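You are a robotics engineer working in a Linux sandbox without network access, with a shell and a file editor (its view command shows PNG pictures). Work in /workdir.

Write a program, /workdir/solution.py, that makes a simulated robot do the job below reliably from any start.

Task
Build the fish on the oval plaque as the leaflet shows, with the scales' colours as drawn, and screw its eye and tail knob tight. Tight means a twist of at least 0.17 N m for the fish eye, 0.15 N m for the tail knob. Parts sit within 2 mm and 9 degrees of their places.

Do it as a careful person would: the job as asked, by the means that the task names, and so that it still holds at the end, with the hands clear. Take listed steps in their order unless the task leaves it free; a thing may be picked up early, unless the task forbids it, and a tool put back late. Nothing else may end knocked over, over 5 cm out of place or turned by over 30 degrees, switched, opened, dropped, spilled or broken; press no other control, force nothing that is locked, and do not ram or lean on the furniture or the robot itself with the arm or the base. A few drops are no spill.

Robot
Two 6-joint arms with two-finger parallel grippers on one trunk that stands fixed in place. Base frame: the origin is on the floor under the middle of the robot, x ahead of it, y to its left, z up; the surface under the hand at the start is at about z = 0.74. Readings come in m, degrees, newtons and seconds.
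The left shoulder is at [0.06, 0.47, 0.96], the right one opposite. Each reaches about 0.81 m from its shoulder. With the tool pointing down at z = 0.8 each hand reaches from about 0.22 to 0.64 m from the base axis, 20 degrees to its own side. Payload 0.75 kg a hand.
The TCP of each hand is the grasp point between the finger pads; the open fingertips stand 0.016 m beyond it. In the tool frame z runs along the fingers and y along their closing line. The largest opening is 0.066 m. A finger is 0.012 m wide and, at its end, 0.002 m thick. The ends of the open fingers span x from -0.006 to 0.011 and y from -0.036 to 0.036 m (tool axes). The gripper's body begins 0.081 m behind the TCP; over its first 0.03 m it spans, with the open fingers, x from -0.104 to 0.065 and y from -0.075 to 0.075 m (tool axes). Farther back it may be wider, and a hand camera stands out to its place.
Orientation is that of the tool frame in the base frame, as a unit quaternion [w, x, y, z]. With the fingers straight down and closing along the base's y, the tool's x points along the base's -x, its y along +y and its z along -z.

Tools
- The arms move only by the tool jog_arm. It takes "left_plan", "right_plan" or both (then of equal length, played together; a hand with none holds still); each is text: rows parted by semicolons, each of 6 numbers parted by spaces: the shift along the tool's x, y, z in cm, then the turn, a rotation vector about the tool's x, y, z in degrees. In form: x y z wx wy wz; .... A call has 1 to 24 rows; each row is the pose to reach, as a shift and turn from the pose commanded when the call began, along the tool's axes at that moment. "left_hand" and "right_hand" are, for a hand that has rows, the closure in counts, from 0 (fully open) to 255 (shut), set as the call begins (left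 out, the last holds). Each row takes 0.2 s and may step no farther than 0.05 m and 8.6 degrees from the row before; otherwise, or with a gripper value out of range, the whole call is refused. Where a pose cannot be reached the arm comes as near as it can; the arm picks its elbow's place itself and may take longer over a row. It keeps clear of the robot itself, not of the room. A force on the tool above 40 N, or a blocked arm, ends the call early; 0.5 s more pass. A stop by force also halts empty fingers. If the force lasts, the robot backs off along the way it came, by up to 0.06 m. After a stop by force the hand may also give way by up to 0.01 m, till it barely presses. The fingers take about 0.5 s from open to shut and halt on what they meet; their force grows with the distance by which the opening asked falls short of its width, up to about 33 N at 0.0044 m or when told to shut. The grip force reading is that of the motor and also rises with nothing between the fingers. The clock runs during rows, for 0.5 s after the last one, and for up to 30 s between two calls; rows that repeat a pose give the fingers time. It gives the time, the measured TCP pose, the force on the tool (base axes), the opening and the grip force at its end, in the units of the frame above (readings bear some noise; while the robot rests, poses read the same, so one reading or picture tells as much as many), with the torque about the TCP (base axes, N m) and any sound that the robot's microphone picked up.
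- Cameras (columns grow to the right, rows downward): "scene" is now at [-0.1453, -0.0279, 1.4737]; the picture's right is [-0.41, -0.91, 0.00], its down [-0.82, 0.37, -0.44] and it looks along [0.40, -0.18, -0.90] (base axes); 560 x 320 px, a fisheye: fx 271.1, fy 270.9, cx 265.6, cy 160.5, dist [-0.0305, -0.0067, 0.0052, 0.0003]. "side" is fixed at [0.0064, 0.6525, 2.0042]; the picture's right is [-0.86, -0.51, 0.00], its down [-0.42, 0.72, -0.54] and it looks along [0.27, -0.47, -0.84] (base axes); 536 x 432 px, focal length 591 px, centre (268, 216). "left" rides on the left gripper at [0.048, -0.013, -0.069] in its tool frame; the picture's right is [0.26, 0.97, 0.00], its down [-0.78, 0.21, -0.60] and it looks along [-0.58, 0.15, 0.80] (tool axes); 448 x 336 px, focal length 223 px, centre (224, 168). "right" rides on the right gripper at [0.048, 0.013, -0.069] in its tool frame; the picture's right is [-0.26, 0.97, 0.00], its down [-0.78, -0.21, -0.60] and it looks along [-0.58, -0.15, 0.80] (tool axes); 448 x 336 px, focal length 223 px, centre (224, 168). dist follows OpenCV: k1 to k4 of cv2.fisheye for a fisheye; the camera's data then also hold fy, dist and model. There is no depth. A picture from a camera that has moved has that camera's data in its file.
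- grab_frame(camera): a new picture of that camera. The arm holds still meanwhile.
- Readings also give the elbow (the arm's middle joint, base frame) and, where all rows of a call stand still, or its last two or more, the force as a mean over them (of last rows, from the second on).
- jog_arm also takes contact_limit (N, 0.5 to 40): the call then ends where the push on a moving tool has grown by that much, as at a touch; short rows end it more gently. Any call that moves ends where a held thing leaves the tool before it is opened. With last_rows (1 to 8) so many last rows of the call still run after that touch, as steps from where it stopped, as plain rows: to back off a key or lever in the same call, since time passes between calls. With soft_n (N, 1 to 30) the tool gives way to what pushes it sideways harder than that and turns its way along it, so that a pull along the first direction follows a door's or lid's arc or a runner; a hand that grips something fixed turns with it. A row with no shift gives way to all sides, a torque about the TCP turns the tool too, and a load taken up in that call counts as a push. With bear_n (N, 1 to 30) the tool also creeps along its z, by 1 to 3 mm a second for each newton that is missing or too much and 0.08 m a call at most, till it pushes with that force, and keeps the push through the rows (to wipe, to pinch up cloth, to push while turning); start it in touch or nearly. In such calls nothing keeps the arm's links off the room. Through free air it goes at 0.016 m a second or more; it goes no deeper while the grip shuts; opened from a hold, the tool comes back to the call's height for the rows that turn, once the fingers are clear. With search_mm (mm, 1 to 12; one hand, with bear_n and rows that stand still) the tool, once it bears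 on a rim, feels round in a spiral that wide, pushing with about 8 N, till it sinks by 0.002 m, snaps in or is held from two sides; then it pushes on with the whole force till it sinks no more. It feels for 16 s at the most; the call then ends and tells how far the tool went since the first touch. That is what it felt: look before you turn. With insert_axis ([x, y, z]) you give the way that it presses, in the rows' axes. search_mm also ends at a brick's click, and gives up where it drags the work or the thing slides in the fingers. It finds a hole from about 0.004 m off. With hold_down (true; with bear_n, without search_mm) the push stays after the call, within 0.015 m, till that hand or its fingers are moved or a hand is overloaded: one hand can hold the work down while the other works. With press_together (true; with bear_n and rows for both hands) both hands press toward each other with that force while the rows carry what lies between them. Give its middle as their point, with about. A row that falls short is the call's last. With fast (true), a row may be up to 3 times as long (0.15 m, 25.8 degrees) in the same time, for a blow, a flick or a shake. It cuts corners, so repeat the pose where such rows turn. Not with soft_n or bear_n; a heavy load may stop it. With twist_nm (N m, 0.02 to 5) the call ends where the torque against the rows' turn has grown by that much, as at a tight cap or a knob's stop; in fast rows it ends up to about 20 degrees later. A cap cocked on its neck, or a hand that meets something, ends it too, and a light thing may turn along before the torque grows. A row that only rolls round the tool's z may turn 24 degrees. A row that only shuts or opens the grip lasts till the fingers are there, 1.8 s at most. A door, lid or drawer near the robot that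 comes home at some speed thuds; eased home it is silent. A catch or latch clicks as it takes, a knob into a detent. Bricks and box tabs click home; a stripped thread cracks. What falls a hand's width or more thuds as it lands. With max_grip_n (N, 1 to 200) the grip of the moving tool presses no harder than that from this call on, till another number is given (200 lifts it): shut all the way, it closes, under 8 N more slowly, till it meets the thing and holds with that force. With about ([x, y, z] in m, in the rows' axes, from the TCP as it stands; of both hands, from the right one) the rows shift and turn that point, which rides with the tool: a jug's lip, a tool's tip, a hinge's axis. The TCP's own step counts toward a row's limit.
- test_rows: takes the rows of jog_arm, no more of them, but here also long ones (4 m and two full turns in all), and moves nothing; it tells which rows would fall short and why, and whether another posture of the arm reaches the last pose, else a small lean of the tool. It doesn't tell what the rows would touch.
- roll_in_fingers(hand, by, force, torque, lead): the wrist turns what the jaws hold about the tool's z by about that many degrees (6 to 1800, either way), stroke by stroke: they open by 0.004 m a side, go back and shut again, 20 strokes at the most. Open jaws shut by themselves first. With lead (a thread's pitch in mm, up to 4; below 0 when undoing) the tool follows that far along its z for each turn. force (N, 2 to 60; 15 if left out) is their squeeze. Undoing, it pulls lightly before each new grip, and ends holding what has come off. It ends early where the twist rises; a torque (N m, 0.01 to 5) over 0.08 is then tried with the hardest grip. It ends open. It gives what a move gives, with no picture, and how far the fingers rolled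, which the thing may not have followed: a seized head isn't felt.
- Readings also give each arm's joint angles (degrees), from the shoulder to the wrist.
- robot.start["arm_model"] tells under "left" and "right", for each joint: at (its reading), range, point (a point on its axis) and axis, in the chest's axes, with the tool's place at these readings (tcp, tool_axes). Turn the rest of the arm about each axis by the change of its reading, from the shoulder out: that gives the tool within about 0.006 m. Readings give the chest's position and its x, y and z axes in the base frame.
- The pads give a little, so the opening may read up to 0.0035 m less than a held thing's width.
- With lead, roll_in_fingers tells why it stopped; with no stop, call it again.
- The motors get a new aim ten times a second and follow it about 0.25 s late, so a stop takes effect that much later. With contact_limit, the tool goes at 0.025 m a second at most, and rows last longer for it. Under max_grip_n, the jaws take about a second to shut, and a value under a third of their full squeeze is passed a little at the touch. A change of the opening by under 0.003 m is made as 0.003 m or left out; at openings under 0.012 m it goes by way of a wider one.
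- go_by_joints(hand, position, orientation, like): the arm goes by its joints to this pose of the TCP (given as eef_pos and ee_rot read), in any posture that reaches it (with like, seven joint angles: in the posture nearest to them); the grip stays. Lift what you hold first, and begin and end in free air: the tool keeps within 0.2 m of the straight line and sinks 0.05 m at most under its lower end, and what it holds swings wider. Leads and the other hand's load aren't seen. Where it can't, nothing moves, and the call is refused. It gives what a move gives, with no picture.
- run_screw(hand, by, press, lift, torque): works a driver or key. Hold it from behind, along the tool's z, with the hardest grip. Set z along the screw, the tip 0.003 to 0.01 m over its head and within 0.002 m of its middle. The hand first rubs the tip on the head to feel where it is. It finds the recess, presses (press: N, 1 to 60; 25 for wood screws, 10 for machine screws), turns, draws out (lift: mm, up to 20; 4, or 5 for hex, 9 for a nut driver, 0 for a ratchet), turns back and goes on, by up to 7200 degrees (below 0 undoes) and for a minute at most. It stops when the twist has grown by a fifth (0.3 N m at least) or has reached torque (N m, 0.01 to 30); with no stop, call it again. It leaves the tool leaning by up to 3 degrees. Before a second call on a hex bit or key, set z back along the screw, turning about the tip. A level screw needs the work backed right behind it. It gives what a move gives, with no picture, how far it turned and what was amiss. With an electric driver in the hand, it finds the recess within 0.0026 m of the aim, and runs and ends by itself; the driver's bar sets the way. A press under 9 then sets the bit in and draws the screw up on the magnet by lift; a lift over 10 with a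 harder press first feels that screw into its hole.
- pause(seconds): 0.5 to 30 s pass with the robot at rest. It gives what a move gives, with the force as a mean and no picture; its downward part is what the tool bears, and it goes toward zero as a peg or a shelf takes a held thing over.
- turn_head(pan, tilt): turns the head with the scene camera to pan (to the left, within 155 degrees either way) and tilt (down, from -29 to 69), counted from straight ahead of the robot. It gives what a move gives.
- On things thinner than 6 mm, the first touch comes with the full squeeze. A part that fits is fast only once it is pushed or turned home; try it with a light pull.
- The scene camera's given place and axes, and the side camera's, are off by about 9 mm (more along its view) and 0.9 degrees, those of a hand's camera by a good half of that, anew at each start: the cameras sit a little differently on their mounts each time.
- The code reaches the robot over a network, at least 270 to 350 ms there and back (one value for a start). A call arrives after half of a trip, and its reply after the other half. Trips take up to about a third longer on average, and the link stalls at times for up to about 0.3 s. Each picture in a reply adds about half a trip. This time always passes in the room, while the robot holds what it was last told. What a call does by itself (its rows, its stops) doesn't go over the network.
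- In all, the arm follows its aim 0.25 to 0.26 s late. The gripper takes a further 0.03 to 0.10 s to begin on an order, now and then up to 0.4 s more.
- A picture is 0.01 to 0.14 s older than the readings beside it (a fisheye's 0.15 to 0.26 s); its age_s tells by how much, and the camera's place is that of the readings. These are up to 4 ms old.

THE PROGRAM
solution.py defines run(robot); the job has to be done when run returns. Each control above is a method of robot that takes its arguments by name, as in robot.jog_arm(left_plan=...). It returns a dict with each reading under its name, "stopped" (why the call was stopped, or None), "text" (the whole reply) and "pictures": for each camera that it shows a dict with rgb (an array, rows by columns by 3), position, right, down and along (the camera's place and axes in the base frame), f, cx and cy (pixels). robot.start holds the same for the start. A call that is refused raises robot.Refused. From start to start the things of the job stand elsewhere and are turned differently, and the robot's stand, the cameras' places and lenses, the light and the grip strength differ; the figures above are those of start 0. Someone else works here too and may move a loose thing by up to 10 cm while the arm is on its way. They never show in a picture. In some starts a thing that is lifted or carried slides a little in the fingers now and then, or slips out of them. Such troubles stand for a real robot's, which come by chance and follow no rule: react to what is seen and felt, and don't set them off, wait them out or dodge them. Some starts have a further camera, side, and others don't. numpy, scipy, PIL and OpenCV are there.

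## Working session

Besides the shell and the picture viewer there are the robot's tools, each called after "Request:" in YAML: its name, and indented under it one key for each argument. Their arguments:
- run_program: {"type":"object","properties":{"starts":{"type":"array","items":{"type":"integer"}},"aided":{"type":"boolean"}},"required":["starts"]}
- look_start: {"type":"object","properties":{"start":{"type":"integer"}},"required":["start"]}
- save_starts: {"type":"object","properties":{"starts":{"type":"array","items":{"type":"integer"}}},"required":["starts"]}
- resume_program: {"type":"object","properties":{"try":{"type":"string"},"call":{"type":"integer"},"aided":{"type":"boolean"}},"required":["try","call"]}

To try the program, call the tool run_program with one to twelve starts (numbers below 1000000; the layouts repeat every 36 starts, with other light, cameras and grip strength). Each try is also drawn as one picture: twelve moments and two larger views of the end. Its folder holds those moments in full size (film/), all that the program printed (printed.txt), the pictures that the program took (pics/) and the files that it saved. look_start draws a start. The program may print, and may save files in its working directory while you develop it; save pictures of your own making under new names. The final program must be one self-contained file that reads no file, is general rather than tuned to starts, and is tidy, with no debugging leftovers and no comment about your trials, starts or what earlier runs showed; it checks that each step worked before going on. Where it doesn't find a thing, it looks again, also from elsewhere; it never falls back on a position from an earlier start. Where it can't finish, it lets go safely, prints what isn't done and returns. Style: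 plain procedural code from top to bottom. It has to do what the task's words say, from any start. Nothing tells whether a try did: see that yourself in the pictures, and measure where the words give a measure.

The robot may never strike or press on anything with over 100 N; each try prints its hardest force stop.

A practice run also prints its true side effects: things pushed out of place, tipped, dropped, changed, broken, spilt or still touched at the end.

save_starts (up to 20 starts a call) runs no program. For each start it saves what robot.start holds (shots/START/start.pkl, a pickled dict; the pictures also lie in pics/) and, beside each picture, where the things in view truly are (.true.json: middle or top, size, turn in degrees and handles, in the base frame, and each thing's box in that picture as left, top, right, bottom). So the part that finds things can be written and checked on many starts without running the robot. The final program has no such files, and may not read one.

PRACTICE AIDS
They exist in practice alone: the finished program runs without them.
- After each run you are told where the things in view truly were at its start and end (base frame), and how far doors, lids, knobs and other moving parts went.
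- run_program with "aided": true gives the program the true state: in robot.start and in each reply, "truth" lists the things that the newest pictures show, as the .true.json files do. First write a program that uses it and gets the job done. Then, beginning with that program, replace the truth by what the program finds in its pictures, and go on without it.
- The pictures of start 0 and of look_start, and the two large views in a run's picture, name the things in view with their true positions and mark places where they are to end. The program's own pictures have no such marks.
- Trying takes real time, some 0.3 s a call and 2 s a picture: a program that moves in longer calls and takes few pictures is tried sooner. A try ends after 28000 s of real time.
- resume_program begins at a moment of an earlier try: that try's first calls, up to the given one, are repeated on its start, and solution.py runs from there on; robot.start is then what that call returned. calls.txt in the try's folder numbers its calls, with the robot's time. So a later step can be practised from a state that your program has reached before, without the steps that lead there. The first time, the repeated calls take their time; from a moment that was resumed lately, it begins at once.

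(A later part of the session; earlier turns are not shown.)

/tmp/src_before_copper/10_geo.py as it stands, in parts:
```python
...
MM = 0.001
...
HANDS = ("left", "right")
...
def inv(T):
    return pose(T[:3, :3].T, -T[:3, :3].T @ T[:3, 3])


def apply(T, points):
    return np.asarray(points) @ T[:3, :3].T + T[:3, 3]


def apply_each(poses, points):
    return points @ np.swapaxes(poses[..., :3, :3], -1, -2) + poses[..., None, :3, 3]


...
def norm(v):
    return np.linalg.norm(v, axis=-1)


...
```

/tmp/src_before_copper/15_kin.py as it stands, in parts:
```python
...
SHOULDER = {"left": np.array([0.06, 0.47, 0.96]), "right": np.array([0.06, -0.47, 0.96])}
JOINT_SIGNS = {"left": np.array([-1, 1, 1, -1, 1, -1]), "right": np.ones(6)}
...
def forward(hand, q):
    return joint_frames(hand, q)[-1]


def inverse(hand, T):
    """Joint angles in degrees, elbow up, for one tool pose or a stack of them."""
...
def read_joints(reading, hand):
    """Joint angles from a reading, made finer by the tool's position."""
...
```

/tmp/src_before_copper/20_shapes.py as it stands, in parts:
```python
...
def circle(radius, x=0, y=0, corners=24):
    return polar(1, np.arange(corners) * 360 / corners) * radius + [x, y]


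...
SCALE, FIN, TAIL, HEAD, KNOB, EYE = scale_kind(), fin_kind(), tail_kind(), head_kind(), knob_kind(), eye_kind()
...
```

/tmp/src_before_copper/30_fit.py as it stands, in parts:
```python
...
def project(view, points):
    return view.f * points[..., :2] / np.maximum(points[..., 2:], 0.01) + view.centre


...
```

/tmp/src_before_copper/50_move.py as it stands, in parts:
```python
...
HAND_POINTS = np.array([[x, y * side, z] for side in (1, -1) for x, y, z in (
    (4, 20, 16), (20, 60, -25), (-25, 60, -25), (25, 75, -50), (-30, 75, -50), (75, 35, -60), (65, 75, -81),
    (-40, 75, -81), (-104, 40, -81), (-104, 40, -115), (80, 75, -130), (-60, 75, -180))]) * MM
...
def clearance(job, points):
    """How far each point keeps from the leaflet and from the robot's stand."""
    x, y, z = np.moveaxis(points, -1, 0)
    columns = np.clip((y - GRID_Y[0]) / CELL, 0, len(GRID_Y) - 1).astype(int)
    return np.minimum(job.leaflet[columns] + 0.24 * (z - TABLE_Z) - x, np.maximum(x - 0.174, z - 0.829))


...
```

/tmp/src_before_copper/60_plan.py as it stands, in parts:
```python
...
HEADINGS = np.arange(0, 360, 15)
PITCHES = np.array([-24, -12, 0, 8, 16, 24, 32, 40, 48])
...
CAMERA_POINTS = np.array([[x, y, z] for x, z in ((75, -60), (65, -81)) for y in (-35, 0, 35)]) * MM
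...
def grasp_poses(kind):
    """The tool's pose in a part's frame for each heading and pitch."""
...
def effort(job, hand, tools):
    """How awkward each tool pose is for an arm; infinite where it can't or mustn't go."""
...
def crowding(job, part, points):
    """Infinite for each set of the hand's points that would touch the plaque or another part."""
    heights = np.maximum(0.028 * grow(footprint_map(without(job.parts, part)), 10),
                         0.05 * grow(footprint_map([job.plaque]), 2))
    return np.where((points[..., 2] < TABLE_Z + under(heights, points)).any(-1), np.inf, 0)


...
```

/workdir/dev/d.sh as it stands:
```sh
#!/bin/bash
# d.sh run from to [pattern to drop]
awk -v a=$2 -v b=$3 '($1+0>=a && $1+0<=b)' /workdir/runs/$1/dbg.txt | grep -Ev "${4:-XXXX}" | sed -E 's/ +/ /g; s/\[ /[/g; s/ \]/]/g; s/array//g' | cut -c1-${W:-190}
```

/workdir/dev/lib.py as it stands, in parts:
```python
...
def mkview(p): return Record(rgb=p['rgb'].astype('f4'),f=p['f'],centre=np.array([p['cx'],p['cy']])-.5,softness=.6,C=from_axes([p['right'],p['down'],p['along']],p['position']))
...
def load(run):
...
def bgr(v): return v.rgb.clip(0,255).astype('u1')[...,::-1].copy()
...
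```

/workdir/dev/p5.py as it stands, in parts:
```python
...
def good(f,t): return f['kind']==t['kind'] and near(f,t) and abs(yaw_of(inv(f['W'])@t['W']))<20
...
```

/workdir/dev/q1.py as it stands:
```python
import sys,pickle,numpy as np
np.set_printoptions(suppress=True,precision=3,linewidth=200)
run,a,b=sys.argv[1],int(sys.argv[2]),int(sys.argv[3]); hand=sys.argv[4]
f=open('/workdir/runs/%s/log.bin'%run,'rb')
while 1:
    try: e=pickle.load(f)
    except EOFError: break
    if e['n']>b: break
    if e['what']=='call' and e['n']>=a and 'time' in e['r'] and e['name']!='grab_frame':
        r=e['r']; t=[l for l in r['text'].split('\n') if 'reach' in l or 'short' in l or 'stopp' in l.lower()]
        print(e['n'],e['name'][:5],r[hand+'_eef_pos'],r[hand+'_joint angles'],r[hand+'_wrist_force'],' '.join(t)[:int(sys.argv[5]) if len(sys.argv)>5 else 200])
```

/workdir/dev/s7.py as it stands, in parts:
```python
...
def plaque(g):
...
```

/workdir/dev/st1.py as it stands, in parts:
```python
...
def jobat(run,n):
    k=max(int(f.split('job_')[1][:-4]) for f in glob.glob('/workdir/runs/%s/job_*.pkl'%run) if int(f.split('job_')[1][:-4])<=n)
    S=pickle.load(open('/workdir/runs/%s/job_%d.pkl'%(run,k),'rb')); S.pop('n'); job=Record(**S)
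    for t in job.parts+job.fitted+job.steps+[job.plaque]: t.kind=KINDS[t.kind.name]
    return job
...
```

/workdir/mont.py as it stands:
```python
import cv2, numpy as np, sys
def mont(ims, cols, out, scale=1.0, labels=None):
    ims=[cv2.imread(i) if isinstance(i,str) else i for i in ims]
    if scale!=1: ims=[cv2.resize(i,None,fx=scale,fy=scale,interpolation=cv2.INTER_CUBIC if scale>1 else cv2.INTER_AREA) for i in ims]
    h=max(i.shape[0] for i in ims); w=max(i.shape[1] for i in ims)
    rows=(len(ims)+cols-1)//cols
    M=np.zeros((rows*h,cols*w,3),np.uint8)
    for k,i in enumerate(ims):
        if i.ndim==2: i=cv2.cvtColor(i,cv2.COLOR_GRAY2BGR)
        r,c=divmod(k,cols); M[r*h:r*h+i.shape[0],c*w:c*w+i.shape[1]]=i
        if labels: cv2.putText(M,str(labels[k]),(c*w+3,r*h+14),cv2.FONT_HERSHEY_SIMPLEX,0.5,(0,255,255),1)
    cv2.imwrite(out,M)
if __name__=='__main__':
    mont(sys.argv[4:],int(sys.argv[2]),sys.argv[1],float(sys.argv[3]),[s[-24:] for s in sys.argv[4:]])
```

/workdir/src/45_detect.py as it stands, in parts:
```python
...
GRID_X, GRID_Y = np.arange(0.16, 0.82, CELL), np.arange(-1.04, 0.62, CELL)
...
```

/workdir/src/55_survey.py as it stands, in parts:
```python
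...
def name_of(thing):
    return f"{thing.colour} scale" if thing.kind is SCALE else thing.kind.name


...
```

```bash
cd /workdir && cat > dev/q2.py <<'E'
exec(open('/workdir/dev/lib.py').read())
import re
bad=[];good=[]
for fn in sorted(glob.glob('/workdir/runs/0[12]*/log.bin')):
    f=open(fn,'rb')
    while 1:
        try: e=pickle.load(f)
        except Exception: break
        if e['what']=='call' and 'time' in e['r'] and e['name']=='jog_arm':
            r=e['r']
            for h in HANDS:
                if h+'_plan' in e['k']:
                    q=np.delete(r[h+'_joint angles'],2)*JOINT_SIGNS[h]
                    m=re.search(h+r' hand out of reach.*?\(row \d+: (.*?);',r['text'])
                    if m: bad.append((fn.split('/')[3],e['n'],h,q,m.group(1)))
                    else: good.append((h,q))
pickle.dump((bad,good),open('/workdir/cache/reach.p','wb'))
print(len(bad),len(good))
seen=[]
for run,n,h,q,why in bad:
    if any(h==g and np.abs(q-p).max()<10 for g,p in seen): continue
    seen.append((h,q)); print(run,n,h,q.round(),(forward(h,q)[:3,3]*1e3).round(),why[:40])
E
python3 dev/q2.py
```

```text
259 22129
012_start1 251 right [  1. -12. 155.   4.  35. 159.] [ 246. -461.  827.] the arm would meet the robot's body
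015_start11 114 right [ 26.  19. 119.   0.  42. 175.] [ 379. -315.  802.] joint 6 at its end (1 is at the shoulder
015_start13 109 right [ 39.  31. 100.   2.  52. 175.] [ 386. -200.  792.] joint 6 at its end (1 is at the shoulder
015_start2 154 right [ 22.  25. 107.   2.  47. 175.] [ 433. -314.  803.] joint 6 at its end (1 is at the shoulder
015_start5 130 right [ 46.  47.  68.   1.  66. 175.] [422. -84. 794.] joint 6 at its end (1 is at the shoulder
020_start14 317 right [65. 69. 27.  8. 59. -6.] [325. 163. 803.] joint 2 at its end (1 is at the shoulder
022_start37 87 right [-30. -10. 154.   3.  35. 151.] [ 224. -556.  823.] the arm would meet the robot's body
023_start36 231 right [ 74.  70.  24. -48.  75.  40.] [374. 109. 848.] joint 2 at its end (1 is at the shoulder
023_start37 228 right [   1.  -10.  155.    4.   35. -164.] [ 242. -461.  822.] the arm would meet the robot's body
023_start40 135 right [  42.   10.  133.   22.   56. -140.] [ 195. -261.  825.] the arm would meet the robot's body
023_start44 62 left [-38. -10. 148.  -5.  42.  67.] [213. 335. 842.] the arm would meet the robot's body
023_start44 310 right [-38.  -3. 145.   3.  50.   8.] [ 216. -581.  833.] the arm would meet the robot's body
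023_start46 53 right [ 82.  63.  63. -96.  77. 106.] [334.  83. 862.] the arm would meet the robot's body
023_start47 291 right [-21. -16. 154.   1.  42. -58.] [ 222. -530.  841.] the arm would meet the robot's body
023_start47 294 right [-34. -10. 150.  10.  49.  21.] [ 214. -542.  840.] the arm would meet the robot's body
023_start48 127 right [ 10. -14. 153.   5.  53.  15.] [ 196. -433.  842.] the arm would meet the robot's body
023_start51 266 right [ -8. -11. 151. -11.  53. -31.] [ 207. -520.  842.] the arm would meet the robot's body
023_start51 269 right [-23.  -8. 149.  -2.  55.  -3.] [ 198. -536.  840.] the arm would meet the robot's body
024_start40 618 right [  56.   19.  114.   30.   49. -100.] [ 209. -113.  833.] the arm would meet the robot's body
024_start40 653 right [  42.   -2.  140.   19.   47. -106.] [ 205. -275.  846.] the arm would meet the robot's body
024_start40 672 right [ 60.  18. 113.  18.  49. -84.] [ 210. -121.  835.] the arm would meet the robot's body
024_start40 699 left [-54.  21. 115. -41.  48. 117.] [207. 101. 832.] the arm would meet the robot's body
024_start40 720 right [ 24. -30. 153.  -3.  60. -43.] [ 198. -418.  889.] the arm would meet the robot's body
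024_start40 723 right [ 12. -13. 153.   7.  52.  32.] [ 199. -420.  841.] the arm would meet the robot's body
024_start40 746 right [-23.   1. 143.   4.  62.  12.] [ 208. -520.  837.] the arm would meet the robot's body
024_start40 754 left [-74.  38.  74.   2.  67. -30.] [207. -22. 851.] the arm would meet the robot's body
024_start40 757 left [-69.  37.  80. -15.  61.  89.] [201. -16. 831.] the arm would meet the robot's body
024_start40 768 left [-71.  18. 112.   2.  50. -64.] [192. 110. 838.] the arm would meet the robot's body
024_start41 325 left [-73.  30.  90.   4.  62. -58.] [201.  38. 838.] the arm would meet the robot's body
024_start41 329 left [-57.  27. 103. -36.  54.  98.] [210.  61. 832.] the arm would meet the robot's body
024_start41 710 left [-52.  -2. 140.   4.  43.   8.] [218. 284. 839.] the arm would meet the robot's body
024_start55 703 right [   8.   14.  128.   -3.   39. -118.] [ 369. -435.  799.] the arm can't take that pose from this p
025_start55 761 right [  48.    4.  135.   18.   48. -116.] [ 202. -247.  838.] the arm would meet the robot's body
025_start55 1124 right [ 22.  -9. 150.  -5.  52. -10.] [ 210. -424.  839.] the arm would meet the robot's body
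026_start52 510 right [43. 30. 88. -4. 60. 82.] [ 411. -153.  850.] the arm would meet the other arm
027_start53 571 right [ 45.  23.  97.   2.  58. -69.] [ 364. -153.  860.] the arm would meet the other arm
028_start56 221 left [-69.  21. 107.   1.  52.  67.] [209.  98. 834.] the arm would meet the robot's body
028_start62 544 left [-47.  70.  38.  18.  24. -23.] [579. -50. 777.] joint 2 at its end (1 is at the shoulder
028_start62 610 left [-43.  70.  38. -15.  25.  20.] [581. -46. 776.] joint 2 at its end (1 is at the shoulder
028_start64 679 right [-28.  -2. 155.  -5.  24. 149.] [ 232. -569.  795.] the arm would meet the robot's body
028_start64 738 right [-28.   8. 155.  -4.  16. 141.] [ 229. -565.  761.] the arm would meet the robot's body
```

```bash
cd /workdir && cat > dev/q3.py <<'E'
exec(open('/workdir/dev/lib.py').read())
bad,good=pickle.load(open('/workdir/cache/reach.p','rb'))
Q=np.array([q for h,q in good]); print(Q.min(0),Q.max(0)); print(Q[np.argsort(-Q[:,2])[:8]]); print(np.histogram(Q[:,2],[140,145,150,152,154,155,160,180])[0]); print(np.histogram(Q[:,1],[55,60,63,65,67,69,71])[0])
job=Record(leaflet=np.full(len(GRID_Y),9.))
def cl(h,q): return clearance(job,apply(forward(h,q),HAND_POINTS)).min()
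G=[(h,q) for h,q in good if forward(h,q)[0,3]<.24]
print(len(G),np.percentile([cl(h,q) for h,q in G],[0,1,5,25,50])*1e3)
print(sorted(round(cl(h,q)*1e3) for r,n,h,q,w in bad if 'body' in w and q[2]<154))
f={}
for r,n,h,q,w in bad:
    if 'body' in w and q[2]<154: f.setdefault(r,[]).append(n)
print(f)
E
python3 dev/q3.py; python3 dev/q1.py 028_start56 218 223 left 300;  python3 dev/q1.py 024_start41 322 331 left 300; python3 dev/q1.py 023_start51 264 270 right 300
```

```text
[ -73.9  -39.6   14.9 -101.8   15.5 -163.1] [ 82.   70.4 156.3  99.4 121.4 175.6]
[[-30.9 -15.2 156.3   4.7  35.1 150.1]
 [-30.9 -15.4 156.2   4.7  35.2 150.3]
 [-30.7 -14.4 155.9   4.6  34.9 145. ]
 [-30.6 -14.3 155.8   4.2  34.9 146.1]
 [-30.6 -14.5 155.7   4.5  35.2 145.2]
 [-30.5 -14.4 155.5   4.1  35.5 146.4]
 [-29.6 -13.7 155.3   2.7  35.5 153.4]
 [ -0.6 -13.1 155.1   4.1  34.8 156.3]]
[243 129  34  45  16   9   0]
[1317  479  146   69   59   26]
599 [ 6.46  7.03 10.5  18.6  24.08]
[10, 10, 10, 11, 11, 13, 14, 15, 16, 16, 17, 17, 17, 17, 17, 17, 18, 18, 18, 18, 18, 18, 18, 18, 19, 19, 20, 20, 20, 21, 21, 21, 21, 21, 21, 22, 22, 22, 22, 22, 22, 23, 23, 23, 23, 23, 24, 24, 25, 25, 44]
{'023_start40': [135], '023_start44': [62, 310], '023_start46': [53], '023_start47': [294], '023_start48': [127, 130], '023_start51': [266, 269], '024_start40': [618, 653, 664, 672, 699, 720, 723, 731, 746, 754, 757, 768, 772], '024_start41': [325, 329, 649, 653, 659, 682, 710], '024_start54': [348], '025_start55': [761, 1112, 1124, 1127], '028_start56': [221], '028_start64': [780, 783, 786, 789, 792, 795, 798, 801, 813, 816, 819, 822, 825, 828, 831, 834]}
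219 jog_a [0.208, 0.0948, 0.8345] [68.8, 21.6, 0.0, 106.0, -0.7, 52.5, 53.3] [-0.3, -0.1, -6.0] 
220 jog_a [0.3112, 0.0939, 0.8347] [56.6, 29.0, 0.0, 93.0, -0.9, 58.0, -8.1] [5.8, -9.4, -2.2] 
221 jog_a [0.2087, 0.0975, 0.8346] [68.7, 21.0, 0.0, 107.0, -1.3, 51.6, -66.6] [2.1, -6.2, -0.3] left hand out of reach, approached as far as the arm can: row 12 (row 12: the arm would meet the robot's body; short by 0.011 m and 1.0 degrees)
222 go_by [0.2087, 0.0975, 0.8346] [68.7, 20.9, 0.0, 107.0, -1.3, 51.6, -66.7] [0.2, 1.3, -1.2] 
323 jog_a [0.2777, 0.2104, 0.9276] [51.9, 3.1, 0.0, 112.4, -3.4, 66.8, 6.4] [-0.6, -0.4, 3.6] 
324 jog_a [0.2774, 0.2106, 0.9271] [51.9, 3.2, 0.0, 112.5, -3.5, 66.8, 6.4] [0.2, -0.9, 2.7] 
325 jog_a [0.2006, 0.0382, 0.8381] [73.4, 30.2, 0.0, 90.3, -3.7, 61.5, 58.1] [-2.2, 8.1, 0.6] left hand out of reach, approached as far as the arm can: row 7 (row 7: the arm would meet the robot's body; short by 0.005 m and 1.0 degrees)
326 go_by [0.2005, 0.0381, 0.838] [73.4, 30.3, 0.0, 90.1, -3.6, 61.7, 58.2] [0.4, -2.3, -0.7] 
328 jog_a [0.3205, 0.0448, 0.834] [54.3, 39.0, 0.0, 75.8, 11.4, 68.5, -12.9] [8.0, -11.1, -2.3] 
329 jog_a [0.2102, 0.0608, 0.8319] [57.2, 26.9, 0.0, 103.2, 36.3, 53.7, -98.4] [5.6, -7.6, -4.5] left hand out of reach, approached as far as the arm can: row 11 (row 11: the arm would meet the robot's body; short by 0.009 m and 5.0 degrees)
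330 go_by [0.2097, 0.061, 0.8326] [57.2, 26.8, 0.0, 103.3, 36.4, 53.7, -98.6] [0.9, -0.6, -0.2] 
264 jog_a [0.3499, -0.5818, 0.9327] [-20.3, -1.4, 0.0, 116.9, -1.4, 68.0, -109.8] [1.3, -0.4, 3.7] 
266 jog_a [0.2065, -0.5195, 0.8426] [-7.6, -10.6, 0.0, 150.8, -10.8, 53.0, -30.9] [4.9, -0.9, -1.5] right hand out of reach, approached as far as the arm can: row 11 (row 11: the arm would meet the robot's body; short by 0.012 m and 1.0 degrees)
267 go_by [0.2063, -0.5196, 0.8426] [-7.6, -10.6, 0.0, 150.8, -10.8, 53.0, -30.9] [-0.3, -0.5, -0.2] 
269 jog_a [0.1982, -0.5357, 0.8402] [-23.3, -7.8, 0.0, 148.7, -2.0, 55.0, -2.9] [-4.6, 2.1, -1.1] right hand out of reach, approached as far as the arm can: row 8 (row 8: the arm would meet the robot's body; short by 0.001 m and 4.0 degrees)
270 go_by [0.1983, -0.5358, 0.8403] [-23.4, -7.8, 0.0, 148.7, -1.9, 55.0, -2.7] [-0.5, -0.2, -2.2] 
```

```bash
cd /workdir && cat > dev/q4.py <<'E'
__name__='x'; exec(open('/workdir/dev/st1.py').read())
job=jobat('028_start62',570)
for a in job.arms.values(): a.barred=[]
p=[p for p in job.parts if p.kind is SCALE]; print([(name_of(x),x.T[:2,3]) for x in job.parts]); p=min(p,key=lambda p:norm(p.T[:2,3]-[.59,-.05])); print(p.T[:3,3]*1e3,job.plaque.T[:2,3])
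print([(round(y,2),round(x,3)) for y,x in zip(GRID_Y[::15],job.leaflet[::15]) if -.35<y<.25])
g=grasp_poses(SCALE); tools=p.T@g
for h in HANDS:
    q=inverse(h,tools); room=clearance(job,apply_each(tools,HAND_POINTS)).min(-1); e=effort(job,h,tools); c=crowding(job,p,apply(p.T,apply_each(g,CAMERA_POINTS)))
    print(h,np.isfinite(e).sum(),np.isfinite(e+c).sum())
    ok=(q[...,2]>20)&(q[...,1]<72)
    for i,j in np.argwhere(ok)[:40]: print(HEADINGS[i],PITCHES[j],q[i,j].round(),'%.0f'%(room[i,j]*1e3),'%.1f'%e[i,j],c[i,j])
E
python3 dev/q4.py; grep -E 'INSPECT|=====' runs/028_start62/dbg.txt | sed -n '20,32p' | cut -c1-120
```

```text
[('eye', array([ 0.4 , -0.63])), ('tail knob', array([ 0.68, -0.63])), ('head', array([ 0.3 , -0.62])), ('red scale', array([ 0.59, -0.05]))]
[587.13 -54.14 739.92] [ 0.36 -0.31]
[(np.float64(-0.35), np.float64(0.526)), (np.float64(-0.32), np.float64(0.524)), (np.float64(-0.29), np.float64(0.524)), (np.float64(-0.26), np.float64(0.524)), (np.float64(-0.23), np.float64(0.52)), (np.float64(-0.2), np.float64(0.516)), (np.float64(-0.17), np.float64(0.514)), (np.float64(-0.14), np.float64(0.514)), (np.float64(-0.11), np.float64(0.61)), (np.float64(-0.08), np.float64(9.0)), (np.float64(-0.05), np.float64(9.0)), (np.float64(-0.02), np.float64(9.0)), (np.float64(0.01), np.float64(9.0)), (np.float64(0.04), np.float64(9.0)), (np.float64(0.07), np.float64(9.0)), (np.float64(0.1), np.float64(9.0)), (np.float64(0.13), np.float64(9.0)), (np.float64(0.16), np.float64(9.0)), (np.float64(0.19), np.float64(9.0)), (np.float64(0.22), np.float64(9.0))]
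left 2 2
60 48 [-43.  71.  38. -18.  25.  24.] 257 4.0 0.0
75 48 [-47.  71.  38.  16.  24. -20.] 241 3.9 0.0
right 0 0
0 -24 [ 34.  68.  35.  15.  58. 141.] -105 inf 0.0
105 40 [ 48.  68.  40. -41.  54.  75.] -24 inf 0.0
105 48 [ 50.  66.  47. -54.  51.  88.] -18 inf 0.0
120 24 [ 42.  72.  27. -15.  63.  40.] -62 inf 0.0
120 32 [ 44.  64.  45. -26.  47.  51.] -52 inf 0.0
120 40 [ 45.  60.  56. -41.  38.  65.] -46 inf 0.0
120 48 [ 47.  59.  63. -61.  33.  86.] -39 inf 0.0
135 24 [41. 66. 37. -9. 54. 22.] -79 inf 0.0
135 32 [ 41.  60.  53. -17.  37.  30.] -72 inf 0.0
135 40 [ 42.  56.  64. -32.  25.  45.] -64 inf 0.0
135 48 [ 43.  55.  71. -65.  17.  78.] -56 inf 0.0
150 24 [38. 65. 40. -1. 51.  2.] -75 inf 0.0
150 32 [38. 58. 56. -1. 33.  2.] -83 inf 0.0
150 40 [39. 55. 67. -3. 18.  4.] -80 inf 0.0
150 48 [ 39.  54.  74. -16.   4.  17.] -76 inf 0.0
165 24 [ 36.  66.  38.   8.  53. -19.] -87 inf 0.0
165 32 [ 36.  59.  54.  15.  36. -26.] -85 inf 0.0
165 40 [ 35.  56.  65.  29.  23. -40.] -83 inf 0.0
165 48 [ 34.  55.  72.  65.  15. -76.] -89 inf 0.0
180 24 [ 34.  70.  29.  15.  61. -38.] -106 inf 0.0
180 32 [ 33.  63.  47.  25.  45. -48.] -107 inf 0.0
180 40 [ 31.  59.  58.  40.  36. -63.] -106 inf 0.0
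180 48 [ 30.  58.  65.  62.  30. -85.] -107 inf 0.0
195 32 [ 31.  70.  32.  29.  60. -62.] -117 inf 0.0
195 40 [ 29.  66.  44.  41.  52. -74.] -122 inf 0.0
195 48 [ 27.  65.  51.  55.  48. -88.] -126 inf 0.0
300 -24 [  43.   69.   33.  -16.   60. -138.] -66 inf 0.0
315 -24 [  41.   64.   42.   -9.   51. -157.] -74 inf 0.0
330 -24 [  38.   63.   45.   -1.   48. -178.] -84 inf 0.0
345 -24 [ 36.  64.  42.   8.  51. 160.] -82 inf 0.0
450 ===== white scale [ 0.36 -0.27] right 0.1 pitch 8 False t 833.6
475 INSPECT! [ 0.43 -0.07] 0.87 ('scale', 1, array([ 0.43, -0.08,  0.74]))
475 ===== red scale [ 0.43 -0.08] right -0.5 pitch 0 False t 898.8
498 ===== white scale [0.4  0.19] left 5.1 pitch 0 [0.35 0.  ] t 946.7
513 ===== white scale [ 0.35 -0.  ] right 0.0 pitch 0 False t 975.5
537 ===== red scale [ 0.59 -0.05] left 11.0 pitch 48 [ 0.45 -0.08] t 1020.0
570 INSPECT! [ 0.58 -0.06] 0.84 ('scale', 0, array([ 0.59, -0.05,  0.74]))
570 ===== red scale [ 0.59 -0.05] left 10.2 pitch 48 [ 0.45 -0.08] t 1074.1
603 INSPECT! [ 0.58 -0.06] 0.84 ('scale', 0, array([ 0.59, -0.05,  0.74]))
603 ===== red scale [ 0.59 -0.05] left 12.2 pitch 48 [ 0.45 -0.08] t 1136.8
636 INSPECT! [ 0.58 -0.06] 0.84 ('scale', 0, array([ 0.59, -0.05,  0.74]))
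636 ===== red scale [ 0.59 -0.05] left 9.6 pitch 48 [ 0.45 -0.08] t 1198.7
669 INSPECT! [ 0.58 -0.06] 0.85 ('scale', 0, array([ 0.59, -0.05,  0.74]))
```

```bash
cd /workdir; ls shots | tr '\n' ' '; ls shots/26 shots/26/pics; python3 - <<'E'
import json,glob
seen={}
for f in glob.glob('/workdir/shots/26/pics/*.true.json'):
    J=json.load(open(f)); J=J if isinstance(J,list) else J.get('things',J)
    for t in J:
        seen[t['name']+str(t['centre'])]=t
for k,t in seen.items():
    if 'leaf' in k or t['centre'][0]>.55: print({a:b for a,b in t.items() if 'box' not in a})
print(len(seen),set(t['name'] for t in seen.values()))
E
```

```text
0 1 10 11 12 13 14 15 16 17 18 19 2 20 21 22 23 24 25 26 27 28 29 3 30 31 32 33 34 35 4 5 6 7 8 9 shots/26:
pics
start.pkl

shots/26/pics:
000_left.json
000_left.png
000_left.true.json
000_right.json
000_right.png
000_right.true.json
000_scene.json
000_scene.png
000_scene.true.json
000_side.json
000_side.png
000_side.true.json
{'name': 'red fish scale', 'centre': [0.592, -0.061, 0.75], 'size': [0.043, 0.039, 0.021], 'yaw': -113.0, 'tilt': 0, 'foot_top_z': [0.74, 0.761]}
16 {'teal fish scale', 'fish tail', 'fish fin', 'white fish scale', 'red fish scale', 'oval plaque'}
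```

```bash
cd /workdir && python3 dev/q1.py 028_start62 537 562 left 130; W=150 dev/d.sh 028_start62 537 562 'fit '; ls runs/028_start62/film
```

```text
538 jog_a [0.368, 0.4689, 0.9025] [1.2, -1.6, 0.0, 123.7, -1.7, 57.1, 3.4] [1.7, -0.5, -1.3] 
539 jog_a [0.368, 0.4689, 0.9026] [1.2, -1.6, 0.0, 123.7, -1.8, 57.1, 3.4] [1.7, 0.0, -0.5] 
540 jog_a [0.5544, -0.0363, 0.7971] [47.7, 59.9, 0.0, 55.4, -22.8, 18.4, 28.8] [-6.9, 10.9, 4.3] 
542 jog_a [0.5733, -0.047, 0.7826] [47.1, 67.4, 0.0, 43.2, -18.6, 22.6, 24.4] [-11.4, 13.7, 4.3] 
544 jog_a [0.579, -0.05, 0.7761] [47.0, 70.3, 0.0, 38.3, -17.6, 24.4, 23.4] [-12.0, 13.9, 4.9] left hand out of reach, approached as far as the arm can: row 3 (row 3: joint 2 at its end (1 is at the shoulder); short by 0.004 
545 go_by [0.5799, -0.0499, 0.7793] [47.0, 70.4, 0.0, 37.5, -17.4, 25.5, 23.3] [-8.1, 10.4, -0.1] 
547 jog_a [0.5801, -0.0522, 0.7817] [47.0, 70.5, 0.0, 37.1, -16.7, 25.1, 21.9] [-11.0, 13.2, 4.9] left hand out of reach, approached as far as the arm can: row 1 (row 1: joint 2 at its end (1 is at the shoulder); short by 0.007 
548 go_by [0.58, -0.0525, 0.7817] [47.0, 70.6, 0.0, 36.9, -16.4, 25.2, 21.7] [8.6, -11.2, -3.2] 
550 jog_a [0.5808, -0.0525, 0.7832] [47.0, 70.5, 0.0, 36.6, -16.5, 25.6, 21.7] [-10.7, 13.1, 3.4] left hand out of reach, approached as far as the arm can: row 1 (row 1: joint 2 at its end (1 is at the shoulder); short by 0.008 
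551 go_by [0.581, -0.0526, 0.7844] [47.0, 70.6, 0.0, 36.4, -16.6, 25.7, 21.7] [9.4, -11.0, -3.4] 
553 jog_a [0.5801, -0.0518, 0.7807] [47.0, 70.5, 0.0, 37.1, -16.7, 25.1, 21.7] [-11.1, 14.6, 4.1] left hand out of reach, approached as far as the arm can: row 2 (row 2: joint 2 at its end (1 is at the shoulder); short by 0.007 
554 go_by [0.5799, -0.0514, 0.7804] [47.0, 70.6, 0.0, 37.0, -16.6, 25.5, 21.5] [1.9, -2.8, -2.3] 
556 jog_a [0.5801, -0.0522, 0.7815] [47.0, 70.5, 0.0, 37.0, -16.6, 25.1, 21.7] [-0.7, 1.9, 2.5] left hand out of reach, approached as far as the arm can: row 1 (row 1: joint 2 at its end (1 is at the shoulder); short by 0.004 
557 go_by [0.5805, -0.0526, 0.7827] [47.0, 70.5, 0.0, 36.8, -16.5, 25.3, 21.6] [8.8, -9.3, -2.6] 
559 jog_a [0.5805, -0.0531, 0.7832] [47.0, 70.5, 0.0, 36.8, -16.4, 25.0, 21.5] [3.1, -4.9, 0.3] left hand out of reach, approached as far as the arm can: row 1 (row 1: joint 2 at its end (1 is at the shoulder); short by 0.005 
560 go_by [0.5808, -0.0531, 0.7838] [47.0, 70.5, 0.0, 36.7, -16.3, 25.2, 21.4] [0.7, -1.6, -1.0] 
561 jog_a [0.5704, -0.0438, 0.7985] [47.2, 63.9, 0.0, 47.3, -19.7, 21.5, 25.3] [13.4, -16.3, -6.4] 
562 jog_a [0.5696, -0.0426, 0.8341] [47.2, 60.0, 0.0, 47.9, -17.3, 25.2, 22.8] [4.0, -5.3, -5.6] 
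537 RESULT white scale [0.65 -0.12 0.61] tilt 1.2 yaw -0.5 None
537 ===== red scale [0.59 -0.05] left 11.0 pitch 48 [0.45 -0.08] t 1020.0
541 sighted [-2.02 3.06 0.93 -0.08 -0. 0.67] tool off [3.23 -2.61 -43.45 0.32 0.31 0.68]
543 sighted [-1.43 4.43 0.37 -0.06 0.05 0.75] tool off [0.14 0.18 -19. 0.23 0.04 0.14]
546 sighted [-1.02 4.29 0.97 -0.05 0.04 -0.35] tool off [-2.5 1.18 -11.2 -0.78 0.1 -0.62]
549 sighted [-1.43 3.95 0.54 -0.03 0.04 0.4] tool off [-5.24 -0.32 -10.75 0.14 -0.28 0.2]
552 sighted [-1.35 5.3 -0.35 0.01 0.01 -0.68] tool off [-7.1 -0.27 -13.62 -0.85 -0.22 -0.4]
555 sighted [-1.37 4.36 0.33 -0.05 -0.01 -0.02] tool off [-3.41 0.06 -11.04 -0.34 0.03 0.36]
558 sighted [-1.47 4.58 0.39 -0.05 0.07 0.61] tool off [-6.04 -0.09 -11.82 0.31 -0.45 0.55]
00_0s.png
01_48s.png
02_142s.png
03_229s.png
04_362s.png
05_569s.png
06_871s.png
07_1074s.png
08_1334s.png
09_1640s.png
10_2128s.png
11_2502s.png
```

```bash
cd /workdir && python3 - <<'E'
import cv2,numpy as np
a=cv2.imread('shots/26/pics/000_scene.png'); b=cv2.imread('shots/26/pics/000_side.png'); c=cv2.imread('shots/26/pics/000_right.png')
print(a.shape,b.shape,c.shape)
a=cv2.resize(a[0:200,100:400],None,fx=2.16,fy=2.16,interpolation=cv2.INTER_CUBIC)
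cv2.imwrite('v/a.png',np.hstack([a[:432],b]))
E
```

```text
(320, 560, 3) (432, 536, 3) (336, 448, 3)
```

View /workdir/v/a.png

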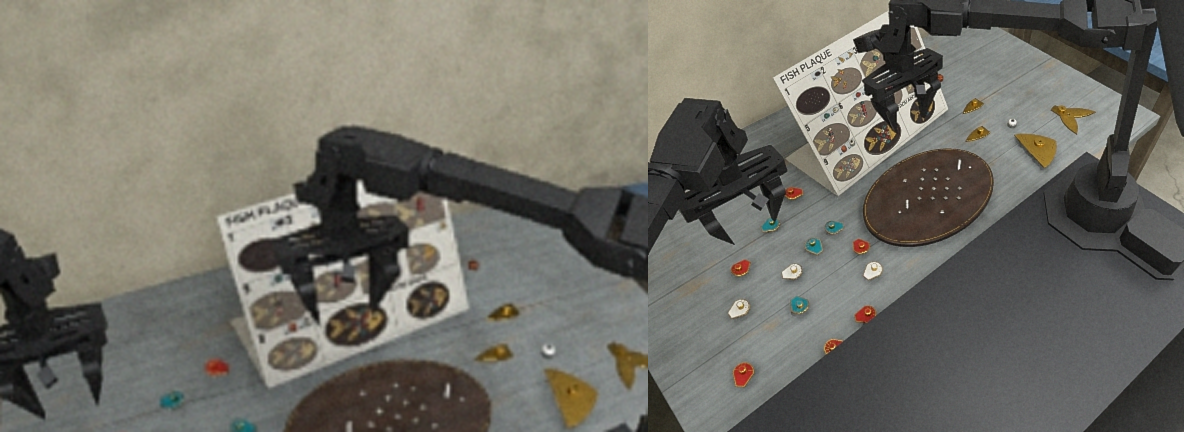

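```bash
cd /workdir && cat > dev/q5.py <<'E'
exec(open('/workdir/dev/lib.py').read())
S=pickle.load(open('shots/26/start.pkl','rb')); v=mkview(S['pictures']['side'])
def ray(u,w,z):
    d=v.C[:3,:3]@np.r_[(np.array([u,w])-v.centre)/v.f,1]; return v.C[:3,3]+d*(z-v.C[2,3])/d[2]
o=np.array([.592,-.061,.75])-ray(794-648,192,.75); print(o)
for n,(u,w) in dict(corner=(838,195),foot=(785,157),right=(944,120)).items(): print(n,(ray(u-648,w,.742)+o)*1e3)
for z in (.95,1,1.05): print('top',(ray(773-648,78,z)+o)*1e3)
print(len(glob.glob('cache/job_*.j')),len(glob.glob('cache/*.pkl')))
# reach of each part in all layouts by truth
for s in range(36):
    seen={}
    for f in glob.glob('/workdir/shots/%d/pics/*.true.json'%s):
        J=json.load(open(f)); J=J if isinstance(J,list) else J.get('things',J)
        for t in J: seen[str(t['centre'])]=t
    pl=[t for t in seen.values() if 'plaque' in t['name']][0]
    out=[]
    for t in seen.values():
        c=np.array(t['centre'][:2]); d=[norm(c-SHOULDER[h][:2]) for h in HANDS]
        if min(d)>.6 or (c[0]>.5 and d[0]>.68 and c[1]>pl['centre'][1]): out.append('%s %s L%.0f R%.0f'%(t['name'].split()[-1],c,d[0]*1e3,d[1]*1e3))
    print(s,pl['centre'][:2],'; '.join(out))
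E
python3 dev/q5.py; sed -n 60,180p src/20_shapes.py
```

```text
[ 0.01 -0.01 -0.  ]
corner [ 522.25 -135.05  742.  ]
foot [ 711.26 -111.03  742.  ]
right [ 545.6 -502.   742. ]
top [ 732.08 -144.05  950.  ]
top [ 665.84 -116.05 1000.  ]
top [ 599.61  -88.04 1050.  ]
18 24
0 [0.405, -0.175] scale [ 0.59 -0.12] L798 R635; scale [ 0.59 -0.03] L730 R690
1 [0.375, -0.248] scale [0.47 0.02] L606 R641; scale [0.55 0.09] L623 R741
2 [0.417, -0.209] scale [0.55 0.03] L657 R704
3 [0.425, -0.148] tail [ 0.66 -0.47] L1115 R602; scale [0.61 0.11] L664 R800; scale [0.64 0.21] L634 R890
4 [0.394, -0.403] fin [ 0.62 -0.71] L1309 R613; fin [ 0.53 -0.86] L1411 R609; scale [ 0.65 -0.15] L854 R674; scale [ 0.56 -0.1 ] L759 R623
5 [0.418, -0.151] scale [0.59 0.07] L664 R760; scale [0.62 0.16] L636 R843
6 [0.375, -0.198] scale [0.6  0.15] L630 R828; scale [0.59 0.08] L659 R761; scale [0.47 0.02] L609 R639
7 [0.425, -0.148] scale [0.58 0.16] L608 R823; scale [ 0.59 -0.13] L803 R633; scale [0.58 0.07] L654 R754
8 [0.398, -0.157] scale [0.64 0.19] L645 R879
9 [0.345, -0.306] fin [ 0.61 -0.77] L1357 R624; scale [ 0.56 -0.25] L875 R541; scale [ 0.55 -0.05] L717 R648; scale [0.54 0.07] L628 R722; scale [0.61 0.14] L641 R826
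10 [0.422, -0.157] scale [0.6  0.05] L681 R750
11 [0.38, -0.209] scale [0.69 0.13] L719 R876; scale [0.62 0.06] L692 R769
12 [0.356, -0.102] scale [0.62 0.14] L652 R827
13 [0.388, -0.27] scale [0.52 0.04] L632 R684; scale [ 0.51 -0.03] L675 R627
14 [0.333, -0.124] scale [0.52 0.04] L627 R687; scale [ 0.52 -0.05] L696 R623
15 [0.388, -0.159] fin [ 0.73 -0.49] L1170 R668; fin [ 0.66 -0.41] L1062 R603; scale [ 0.59 -0.18] L838 R606; scale [0.57 0.02] L682 R705; scale [0.66 0.22] L653 R919
16 [0.375, -0.298] scale [0.53 0.04] L636 R695; scale [ 0.54 -0.03] L698 R651; scale [ 0.55 -0.15] L793 R589
17 [0.418, -0.235] scale [ 0.59 -0.13] L796 R628; scale [0.61 0.15] L636 R827; scale [ 0.59 -0.05] L738 R677; scale [0.48 0.04] L603 R658
18 [0.362, -0.295] fin [ 0.68 -0.66] L1285 R646; scale [0.53 0.02] L650 R675; scale [ 0.5  -0.05] L683 R605
19 [0.366, -0.332] scale [0.53 0.03] L644 R683; scale [ 0.57 -0.04] L725 R664; scale [ 0.58 -0.16] L816 R602
20 [0.421, -0.119] scale [0.65 0.17] L662 R866; scale [0.59 0.01] L702 R718
21 [0.375, -0.298] fin [ 0.56 -0.83] L1388 R611; scale [ 0.54 -0.05] L706 R633; scale [0.56 0.08] L629 R743; scale [ 0.6  -0.02] L733 R704; scale [ 0.46 -0.02] L631 R604
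22 [0.375, -0.098] scale [ 0.55 -0.01] L684 R666; scale [0.55 0.1 ] L614 R749
23 [0.395, -0.254] fin [ 0.73 -0.53] L1202 R671; scale [0.53 0.07] L614 R715; scale [0.61 0.19] L612 R859; scale [0.61 0.12] L652 R804; scale [0.59 0.01] L706 R714; scale [ 0.6  -0.08] L771 R669
24 [0.342, -0.361] fin [ 0.62 -0.78] L1375 R646; fin [ 0.53 -0.88] L1430 R625; scale [ 0.6  -0.14] L818 R633; scale [0.54 0.03] L653 R695; scale [ 0.53 -0.16] L786 R560
25 [0.375, -0.148] 
26 [0.375, -0.298] scale [ 0.59 -0.06] L752 R671; scale [0.55 0.03] L655 R698
27 [0.375, -0.198] scale [0.52 0.05] L623 R689
28 [0.331, -0.251] scale [0.6 0.1] L659 R784; scale [ 0.52 -0.04] L680 R629
29 [0.375, -0.198] scale [ 0.55 -0.07] L729 R626; scale [0.61 0.16] L634 R838; scale [0.62 0.07] L688 R779
30 [0.375, -0.198] scale [0.52 0.03] L639 R677
31 [0.338, -0.121] scale [ 0.53 -0.07] L715 R622; scale [0.55 0.11] L612 R760
32 [0.375, -0.248] scale [0.55 0.07] L632 R730; scale [ 0.57 -0.19] L834 R588; scale [ 0.55 -0.11] L756 R605; scale [0.51 0.  ] L648 R648
33 [0.418, -0.217] scale [0.58 0.08] L649 R761; scale [0.51 0.02] L638 R668
34 [0.425, -0.148] scale [0.64 0.16] L659 R858; scale [0.55 0.1 ] L615 R752; scale [0.6  0.02] L704 R729
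35 [0.425, -0.248] fin [ 0.66 -0.53] L1164 R602; scale [0.62 0.2 ] L626 R873; scale [ 0.56 -0.01] L692 R679
    return [np.array(line) * [1, side] for line in lines for side in (1, -1)]


def make_shape(faces):
    ends = np.cumsum([len(points) for _, points, _ in faces])
    points = np.concatenate([points for _, points, _ in faces]) * MM
    return Record(points=points, radius=norm(points[:, :2]).max(), labels=max(f[0] for f in faces),
                  faces=[(f[0], slice(end - len(f[1]), end), f[2]) for f, end in zip(faces, ends)])


def all_round(middle, outline, cost=0, slope=0):
    """Grips across an outline from every side."""
    return [(middle, np.r_[way, -slope * way[0]], np.ptp(outline @ way), cost) for way in polar(1, np.arange(0, 180, 10))]


def make_kind(name, faces, outline, height, grip_width=0, tip_height=0, falls=(), grips=()):
    """grip_width is that of the knob or boss; tip_height is where the fingertips go on it.

    falls are the ways it may lie after a fall: the direction of its low side and its tilt.
    grips are further ways to hold it then: the middle, the closing line, the width and a cost.
    """
    shape, outline = make_shape(faces), outline * MM
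    middle = np.r_[(outline.min(0) + outline.max(0)) / 2, 0.4 * height * MM]
    turns = [rot(rot_z(side)[:, 1] * tilt * DEG) for side, tilt in [(0, 0), *falls]]
    rests = [pose(R, np.r_[-(R @ middle)[:2], -(shape.points @ R[2]).min()]) for R in turns]
    return Record(name=name, shape=shape, outline=outline, area=cv2.contourArea(outline.astype(np.float32)),
                  height=height * MM, grip_width=grip_width * MM, tip_height=tip_height * MM, rests=rests, grips=grips)


def scale_kind():
    rim, enamel = [mirrored(np.r_[[[27.1 - w, 7.75 - 0.6 * w]],
                                  polar(1, np.linspace(91, 180, 7)) * [19.45 - w, 19.3 - w] + [3.5, 0]]) for w in (0, 1.5)]
    ribs = [polar(np.array([11.1, 16.9]), 180 + 22.2 * k) + [3.5, 0] for k in range(-3, 4)]
    stem = np.r_[level(circle(6.25), 10.3, 0.135), level(circle(6.25), 20.4)]
    socket = circle(7, SOCKET_X, corners=8)
    faces = (face(4, square(4, SOCKET_X), 0) + face(6, socket, 0) + wall(5, socket, 0, 8) + face(3, rim, 8.4, 0.135)
             + wall(1, rim, 8.4, 10.3, 0.135) + face(2, rim, 10.3, 0.135) + face(3, enamel, 10.3, 0.135)
             + strokes(4, ribs, 0.4, 10.3, 0.135) + [(5, stem, True)] + face(6, circle(6.25), 20.4)
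             + face(7, circle(4.85), 21))
    falls = [(0, 146), (60, 138), (-60, 138), (180, 140), (0, 180), (155, 39), (-155, 39)]
    return make_kind("scale", faces, rim, 21, 11.6, 14.5, falls,
                     all_round((4.5, 0, 8.75), rim, 0, 0.135) + all_round((SOCKET_X, 0, 1), socket, 5))


def fin_kind():
    outline = mirrored([(-23.7, 15.7), (-4, 17.6), (16, 14.6), (36, 7.55), (51.2, 0)])
    lines = both_sides([[(11, 0), (47.3, 0)], [(11, 4), (36.5, 4.8)], [(11, 8), (25.5, 9.5)]])
    faces = (face(3, square(4), 0) + face(2, outline, 0)
             + wall(1, outline, 0, 4.3) + face(2, outline, 4.3) + strokes(3, lines, 0.3, 4.3)
             + turned(4, [(7.8, 4.3), (7.8, 17.4)]) + face(5, circle(7.8), 17.4) + face(6, circle(7.3), 17.8))
    pinches = [((x, y, 2.2), (0, 0, 1), 4, 0) for x, y in ((22, 7), (22, -7), (-18, 0))]
    return make_kind("fin", faces, outline, 18, 14.8, 7.5, [(0, 163), (90, 125), (-90, 125), (180, 139), (0, 180)],
                     [((-4, 0, 2.2), (0, 1, 0), 35, 0)] + pinches)


def tail_kind():
    outline = mirrored([(26.7, 10.8), (-4.9, 17.8), (-25.2, 38), (-49.2, 50.9), (-76.8, 57.8), (-66, 31.2),
                        (-53.2, 13.3), (-37, 0)])
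    lines = both_sides([[(-14.9, 21.4), (-51.2, 47.9)], [(-16.8, 16.4), (-71.8, 54.4)],
                        [(-22.3, 13.5), (-64.7, 36.2)], [(-28.9, 9.2), (-56.4, 22)]])
    faces = (face(1, outline, 1) + face(2, outline, 4.7) + strokes(3, lines, 0.3, 4.7) + face(4, circle(3.4, -23.1), 4.7)
             + turned(5, [(10.55, 4.7), (10.55, 15.2)]) + face(6, circle(10.55), 15.2) + face(7, circle(10.4), 16)
             + face(8, circle(2.85), 16))
    return make_kind("tail", faces, outline, 16, 21.5, 7.5)


def head_kind():
    outline = mirrored([(-38.6, 65.85), (-20.8, 62.3), (-0.8, 51.4), (19.2, 35.4), (35, 17.6), (44.8, 2.8)]) - [0, 9]
    t = np.linspace(-1, 1, 9)
    lines = [np.c_[12 * t * t - 34.55, 56.7 * t - 9], np.c_[10.25 * t * t - 27.6, 48.6 * t - 9],
             [(43.3, -11), (34, -16.4), (21.2, -26.8), (18.2, -34.6)]]
    faces = (wall(1, outline, 10.4, 13.8) + face(2, outline, 13.8) + strokes(3, lines, 0.4, 13.8)
             + turned(4, [(13.9, 13.8), (13.9, 21.2)]) + face(5, circle(13.9), 21.2) + face(6, circle(13.6), 22.1)
             + face(7, circle(3.3), 22.1))
    return make_kind("head", faces, outline, 22.1, 27.8, 16)


def knob_kind():
    faces = (face(5, circle(3), 0.7) + face(2, circle(10.2), 0.7)
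             + turned(1, [(10.2, 0.7), (10.7, 1.2), (10.7, 12)]) + turned(2, [(10.25, 12), (9.2, 13)])
             + turned(3, [(8.8, 11.7), (7.87, 15.1)]) + turned(4, [(7.87, 15.1), (4, 17)]))
    return make_kind("tail knob", faces, circle(11.5), 17, 20, 3, [(0, 90), (0, 180)],
                     all_round((0, 0, 6), circle(10.2)))


def eye_kind():
    faces = (face(4, circle(3), 0.7) + face(2, circle(11.3), 0.7)
             + turned(1, [(11.3, 0.7), (11.8, 1.2), (11.8, 11.4)]) + face(2, circle(11.8), 11.4)
             + turned(3, [(10.8, 12.1), (10.2, 14.6), (5.3, 17)]) + face(4, circle(5.42), 17.5))
    return make_kind("eye", faces, circle(11.8), 19, 22.4, 3, [(0, 90), (0, 180)],
                     all_round((0, 0, 6), circle(11.4)))


def oval(a, b):
    return circle(np.array([a, b]), OVAL_MIDDLE[0] / MM, 0, 96)


def rim_faces(inner_label):
    return face(1, oval(169.5, 119.4), PLAQUE_TOP) + face(inner_label, oval(168.7, 118.6), PLAQUE_TOP)


def peg_faces():
    faces = []
    pegs = [(square(1), x, y, PEG_TOP) for x, y, _ in SCALE_PEGS]
    pegs += [(square(1) @ rot_z(-turn)[:2, :2], x, y, PEG_TOP) for x, y, turn in FIN_PEGS]
    pegs += [(circle(0.88, corners=12), x, y, PEG_TOP - 1.1) for x, y in (TAIL_PIN, HEAD_PIN)]
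    for unit, x, y, top in pegs:
        faces += wall(2, unit * 3.36 + [x, y], PLAQUE_TOP, top - 1.5) + face(3, unit * 3.36 + [x, y], top - 1.5)
        faces += face(4, unit * 2.6 + [x, y], top)
    for x, y, top in (TAIL_STUD, HEAD_STUD):
        faces += turned(5, [(2.2, PLAQUE_TOP), (2.2, top - 1), (1.3, top + 0.3)], x, y)
    return faces


SCALE, FIN, TAIL, HEAD, KNOB, EYE = scale_kind(), fin_kind(), tail_kind(), head_kind(), knob_kind(), eye_kind()
LOOSE_KINDS, NUTS = [SCALE, FIN, TAIL, HEAD, KNOB, EYE], [KNOB, EYE]
PLAQUE = make_kind("plaque", rim_faces(0) + peg_faces(), oval(175, 124.5), 48)
PEGS, RIM = make_shape(peg_faces()), make_shape(rim_faces(0))
BOARD = make_shape(wall(2, oval(174, 124), 0, PLAQUE_TOP) + rim_faces(3))
```

```bash
cd /workdir && sed -n 1,32p src/35_fingers.py; python3 - <<'E'
import cv2,numpy as np,glob
exec(open('/workdir/dev/lib.py').read())
ims=[]
for s in range(36):
    S=pickle.load(open('shots/%d/start.pkl'%s,'rb'))
    if 'side' not in S['pictures']: continue
    v=mkview(S['pictures']['side'])
    for h in HANDS:
        T=inv(v.C)@forward(h,read_joints(S,h)); c=project(v,apply(T,[0,0,-.07])); d=inv(T)[:3,3]; d/=norm(d)
        if (c>40).all() and c[0]<496 and c[1]<390: ims.append((abs(d[2]),d,s,h,v,T,c))
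ims.sort(key=lambda e:e[0]); print([(e[2],e[3][0],e[1].round(1)) for e in ims[:12]])
out=[]
for _,d,s,h,v,T,c in ims[:8]:
    z=300/(v.f*.26/T[2,3]); im=cv2.warpAffine(bgr(v),np.array([[z,0,150-c[0]*z],[0,z,150-c[1]*z]]),(300,300),flags=cv2.INTER_CUBIC); im=(255*(im/255.)**.6).astype('u1')
    for p in project(v,apply(T,HAND_POINTS)): cv2.circle(im,tuple(((p-c)*z+150).astype(int)),2,(0,0,255),-1)
    for p in project(v,apply(T,np.array([[4,36,16],[4,-36,16]])*MM)): cv2.circle(im,tuple(((p-c)*z+150).astype(int)),2,(0,255,0),-1)
    out.append(im)
mont(out,4,'/workdir/v/a.png',1,['']*8)
E
```

```text
# ---------------------------------------------------------------- the hand in its own camera

def finger_edges(width):
    """Points and directions along the straight edges of both fingertips, in the tool's frame."""
    front, rear = np.array([8.32, 0, 16.14]), np.array([-1.41, 0, 16.14])
    edges = [([14.51, 14.76, -13.86], front + [0, 2.16, 0], np.linspace(0, 0.93, 10)),
             (front, rear, np.linspace(0.2, 0.8, 6)),
             (rear, [-12.01, 2.87, -13.86], np.linspace(0.07, 1.3, 12))]
    points, directions = [], []
    for side in (1, -1):
        for a, b, shares in edges:
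            a, b = (np.array([a, b]) * MM + [0, width / 2, 0]) * [1, side, 1]
            points += [a + (b - a) * share for share in shares]
            directions += [(b - a) * side] * len(shares)
    return np.array(points), np.array(directions)


def edge_profiles(view, image, mount, offsets):
    """Where a mount puts the fingers' edges in the picture, the way out across them, and the image along that way."""
    points, directions = finger_edges(view.width)
    spots = project(view, apply(inv(mount), points))
    along = project(view, apply(inv(mount), points + directions * 1e-3)) - spots
    across = along[:, ::-1] * [-1, 1] / norm(along)[:, None]
    probes = spots[:, None] + across[:, None] * offsets[:, None]
    return spots, across, map_coordinates(image, probes.T[::-1], order=3 if len(offsets) > 2 else 0, mode="nearest").T


def fit_mount(views, nominal):
    """The camera's true pose on the hand, from the outline of the open fingers."""
    view = views[0]
    grey = np.percentile([blur(v.rgb.mean(2), 0.7) for v in views], 70, axis=0)
    capped = np.minimum(grey, np.median(grey[:len(grey) // 3]))
[(27, 'l', array([ 0.1, -0.9, -0.3])), (19, 'l', array([ 0.2, -0.9, -0.4])), (29, 'r', array([-0. , -0.9, -0.4])), (35, 'l', array([-0.1, -0.9, -0.4])), (9, 'l', array([ 0.1, -0.9, -0.4])), (8, 'r', array([ 0.2, -0.9, -0.4])), (19, 'r', array([ 0.3, -0.9, -0.4])), (27, 'r', array([ 0. , -0.9, -0.4])), (16, 'l', array([ 0.5, -0.8, -0.4])), (18, 'r', array([ 0.4, -0.8, -0.4])), (34, 'r', array([ 0.5, -0.8, -0.4])), (32, 'l', array([ 0.6, -0.7, -0.4]))]
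```

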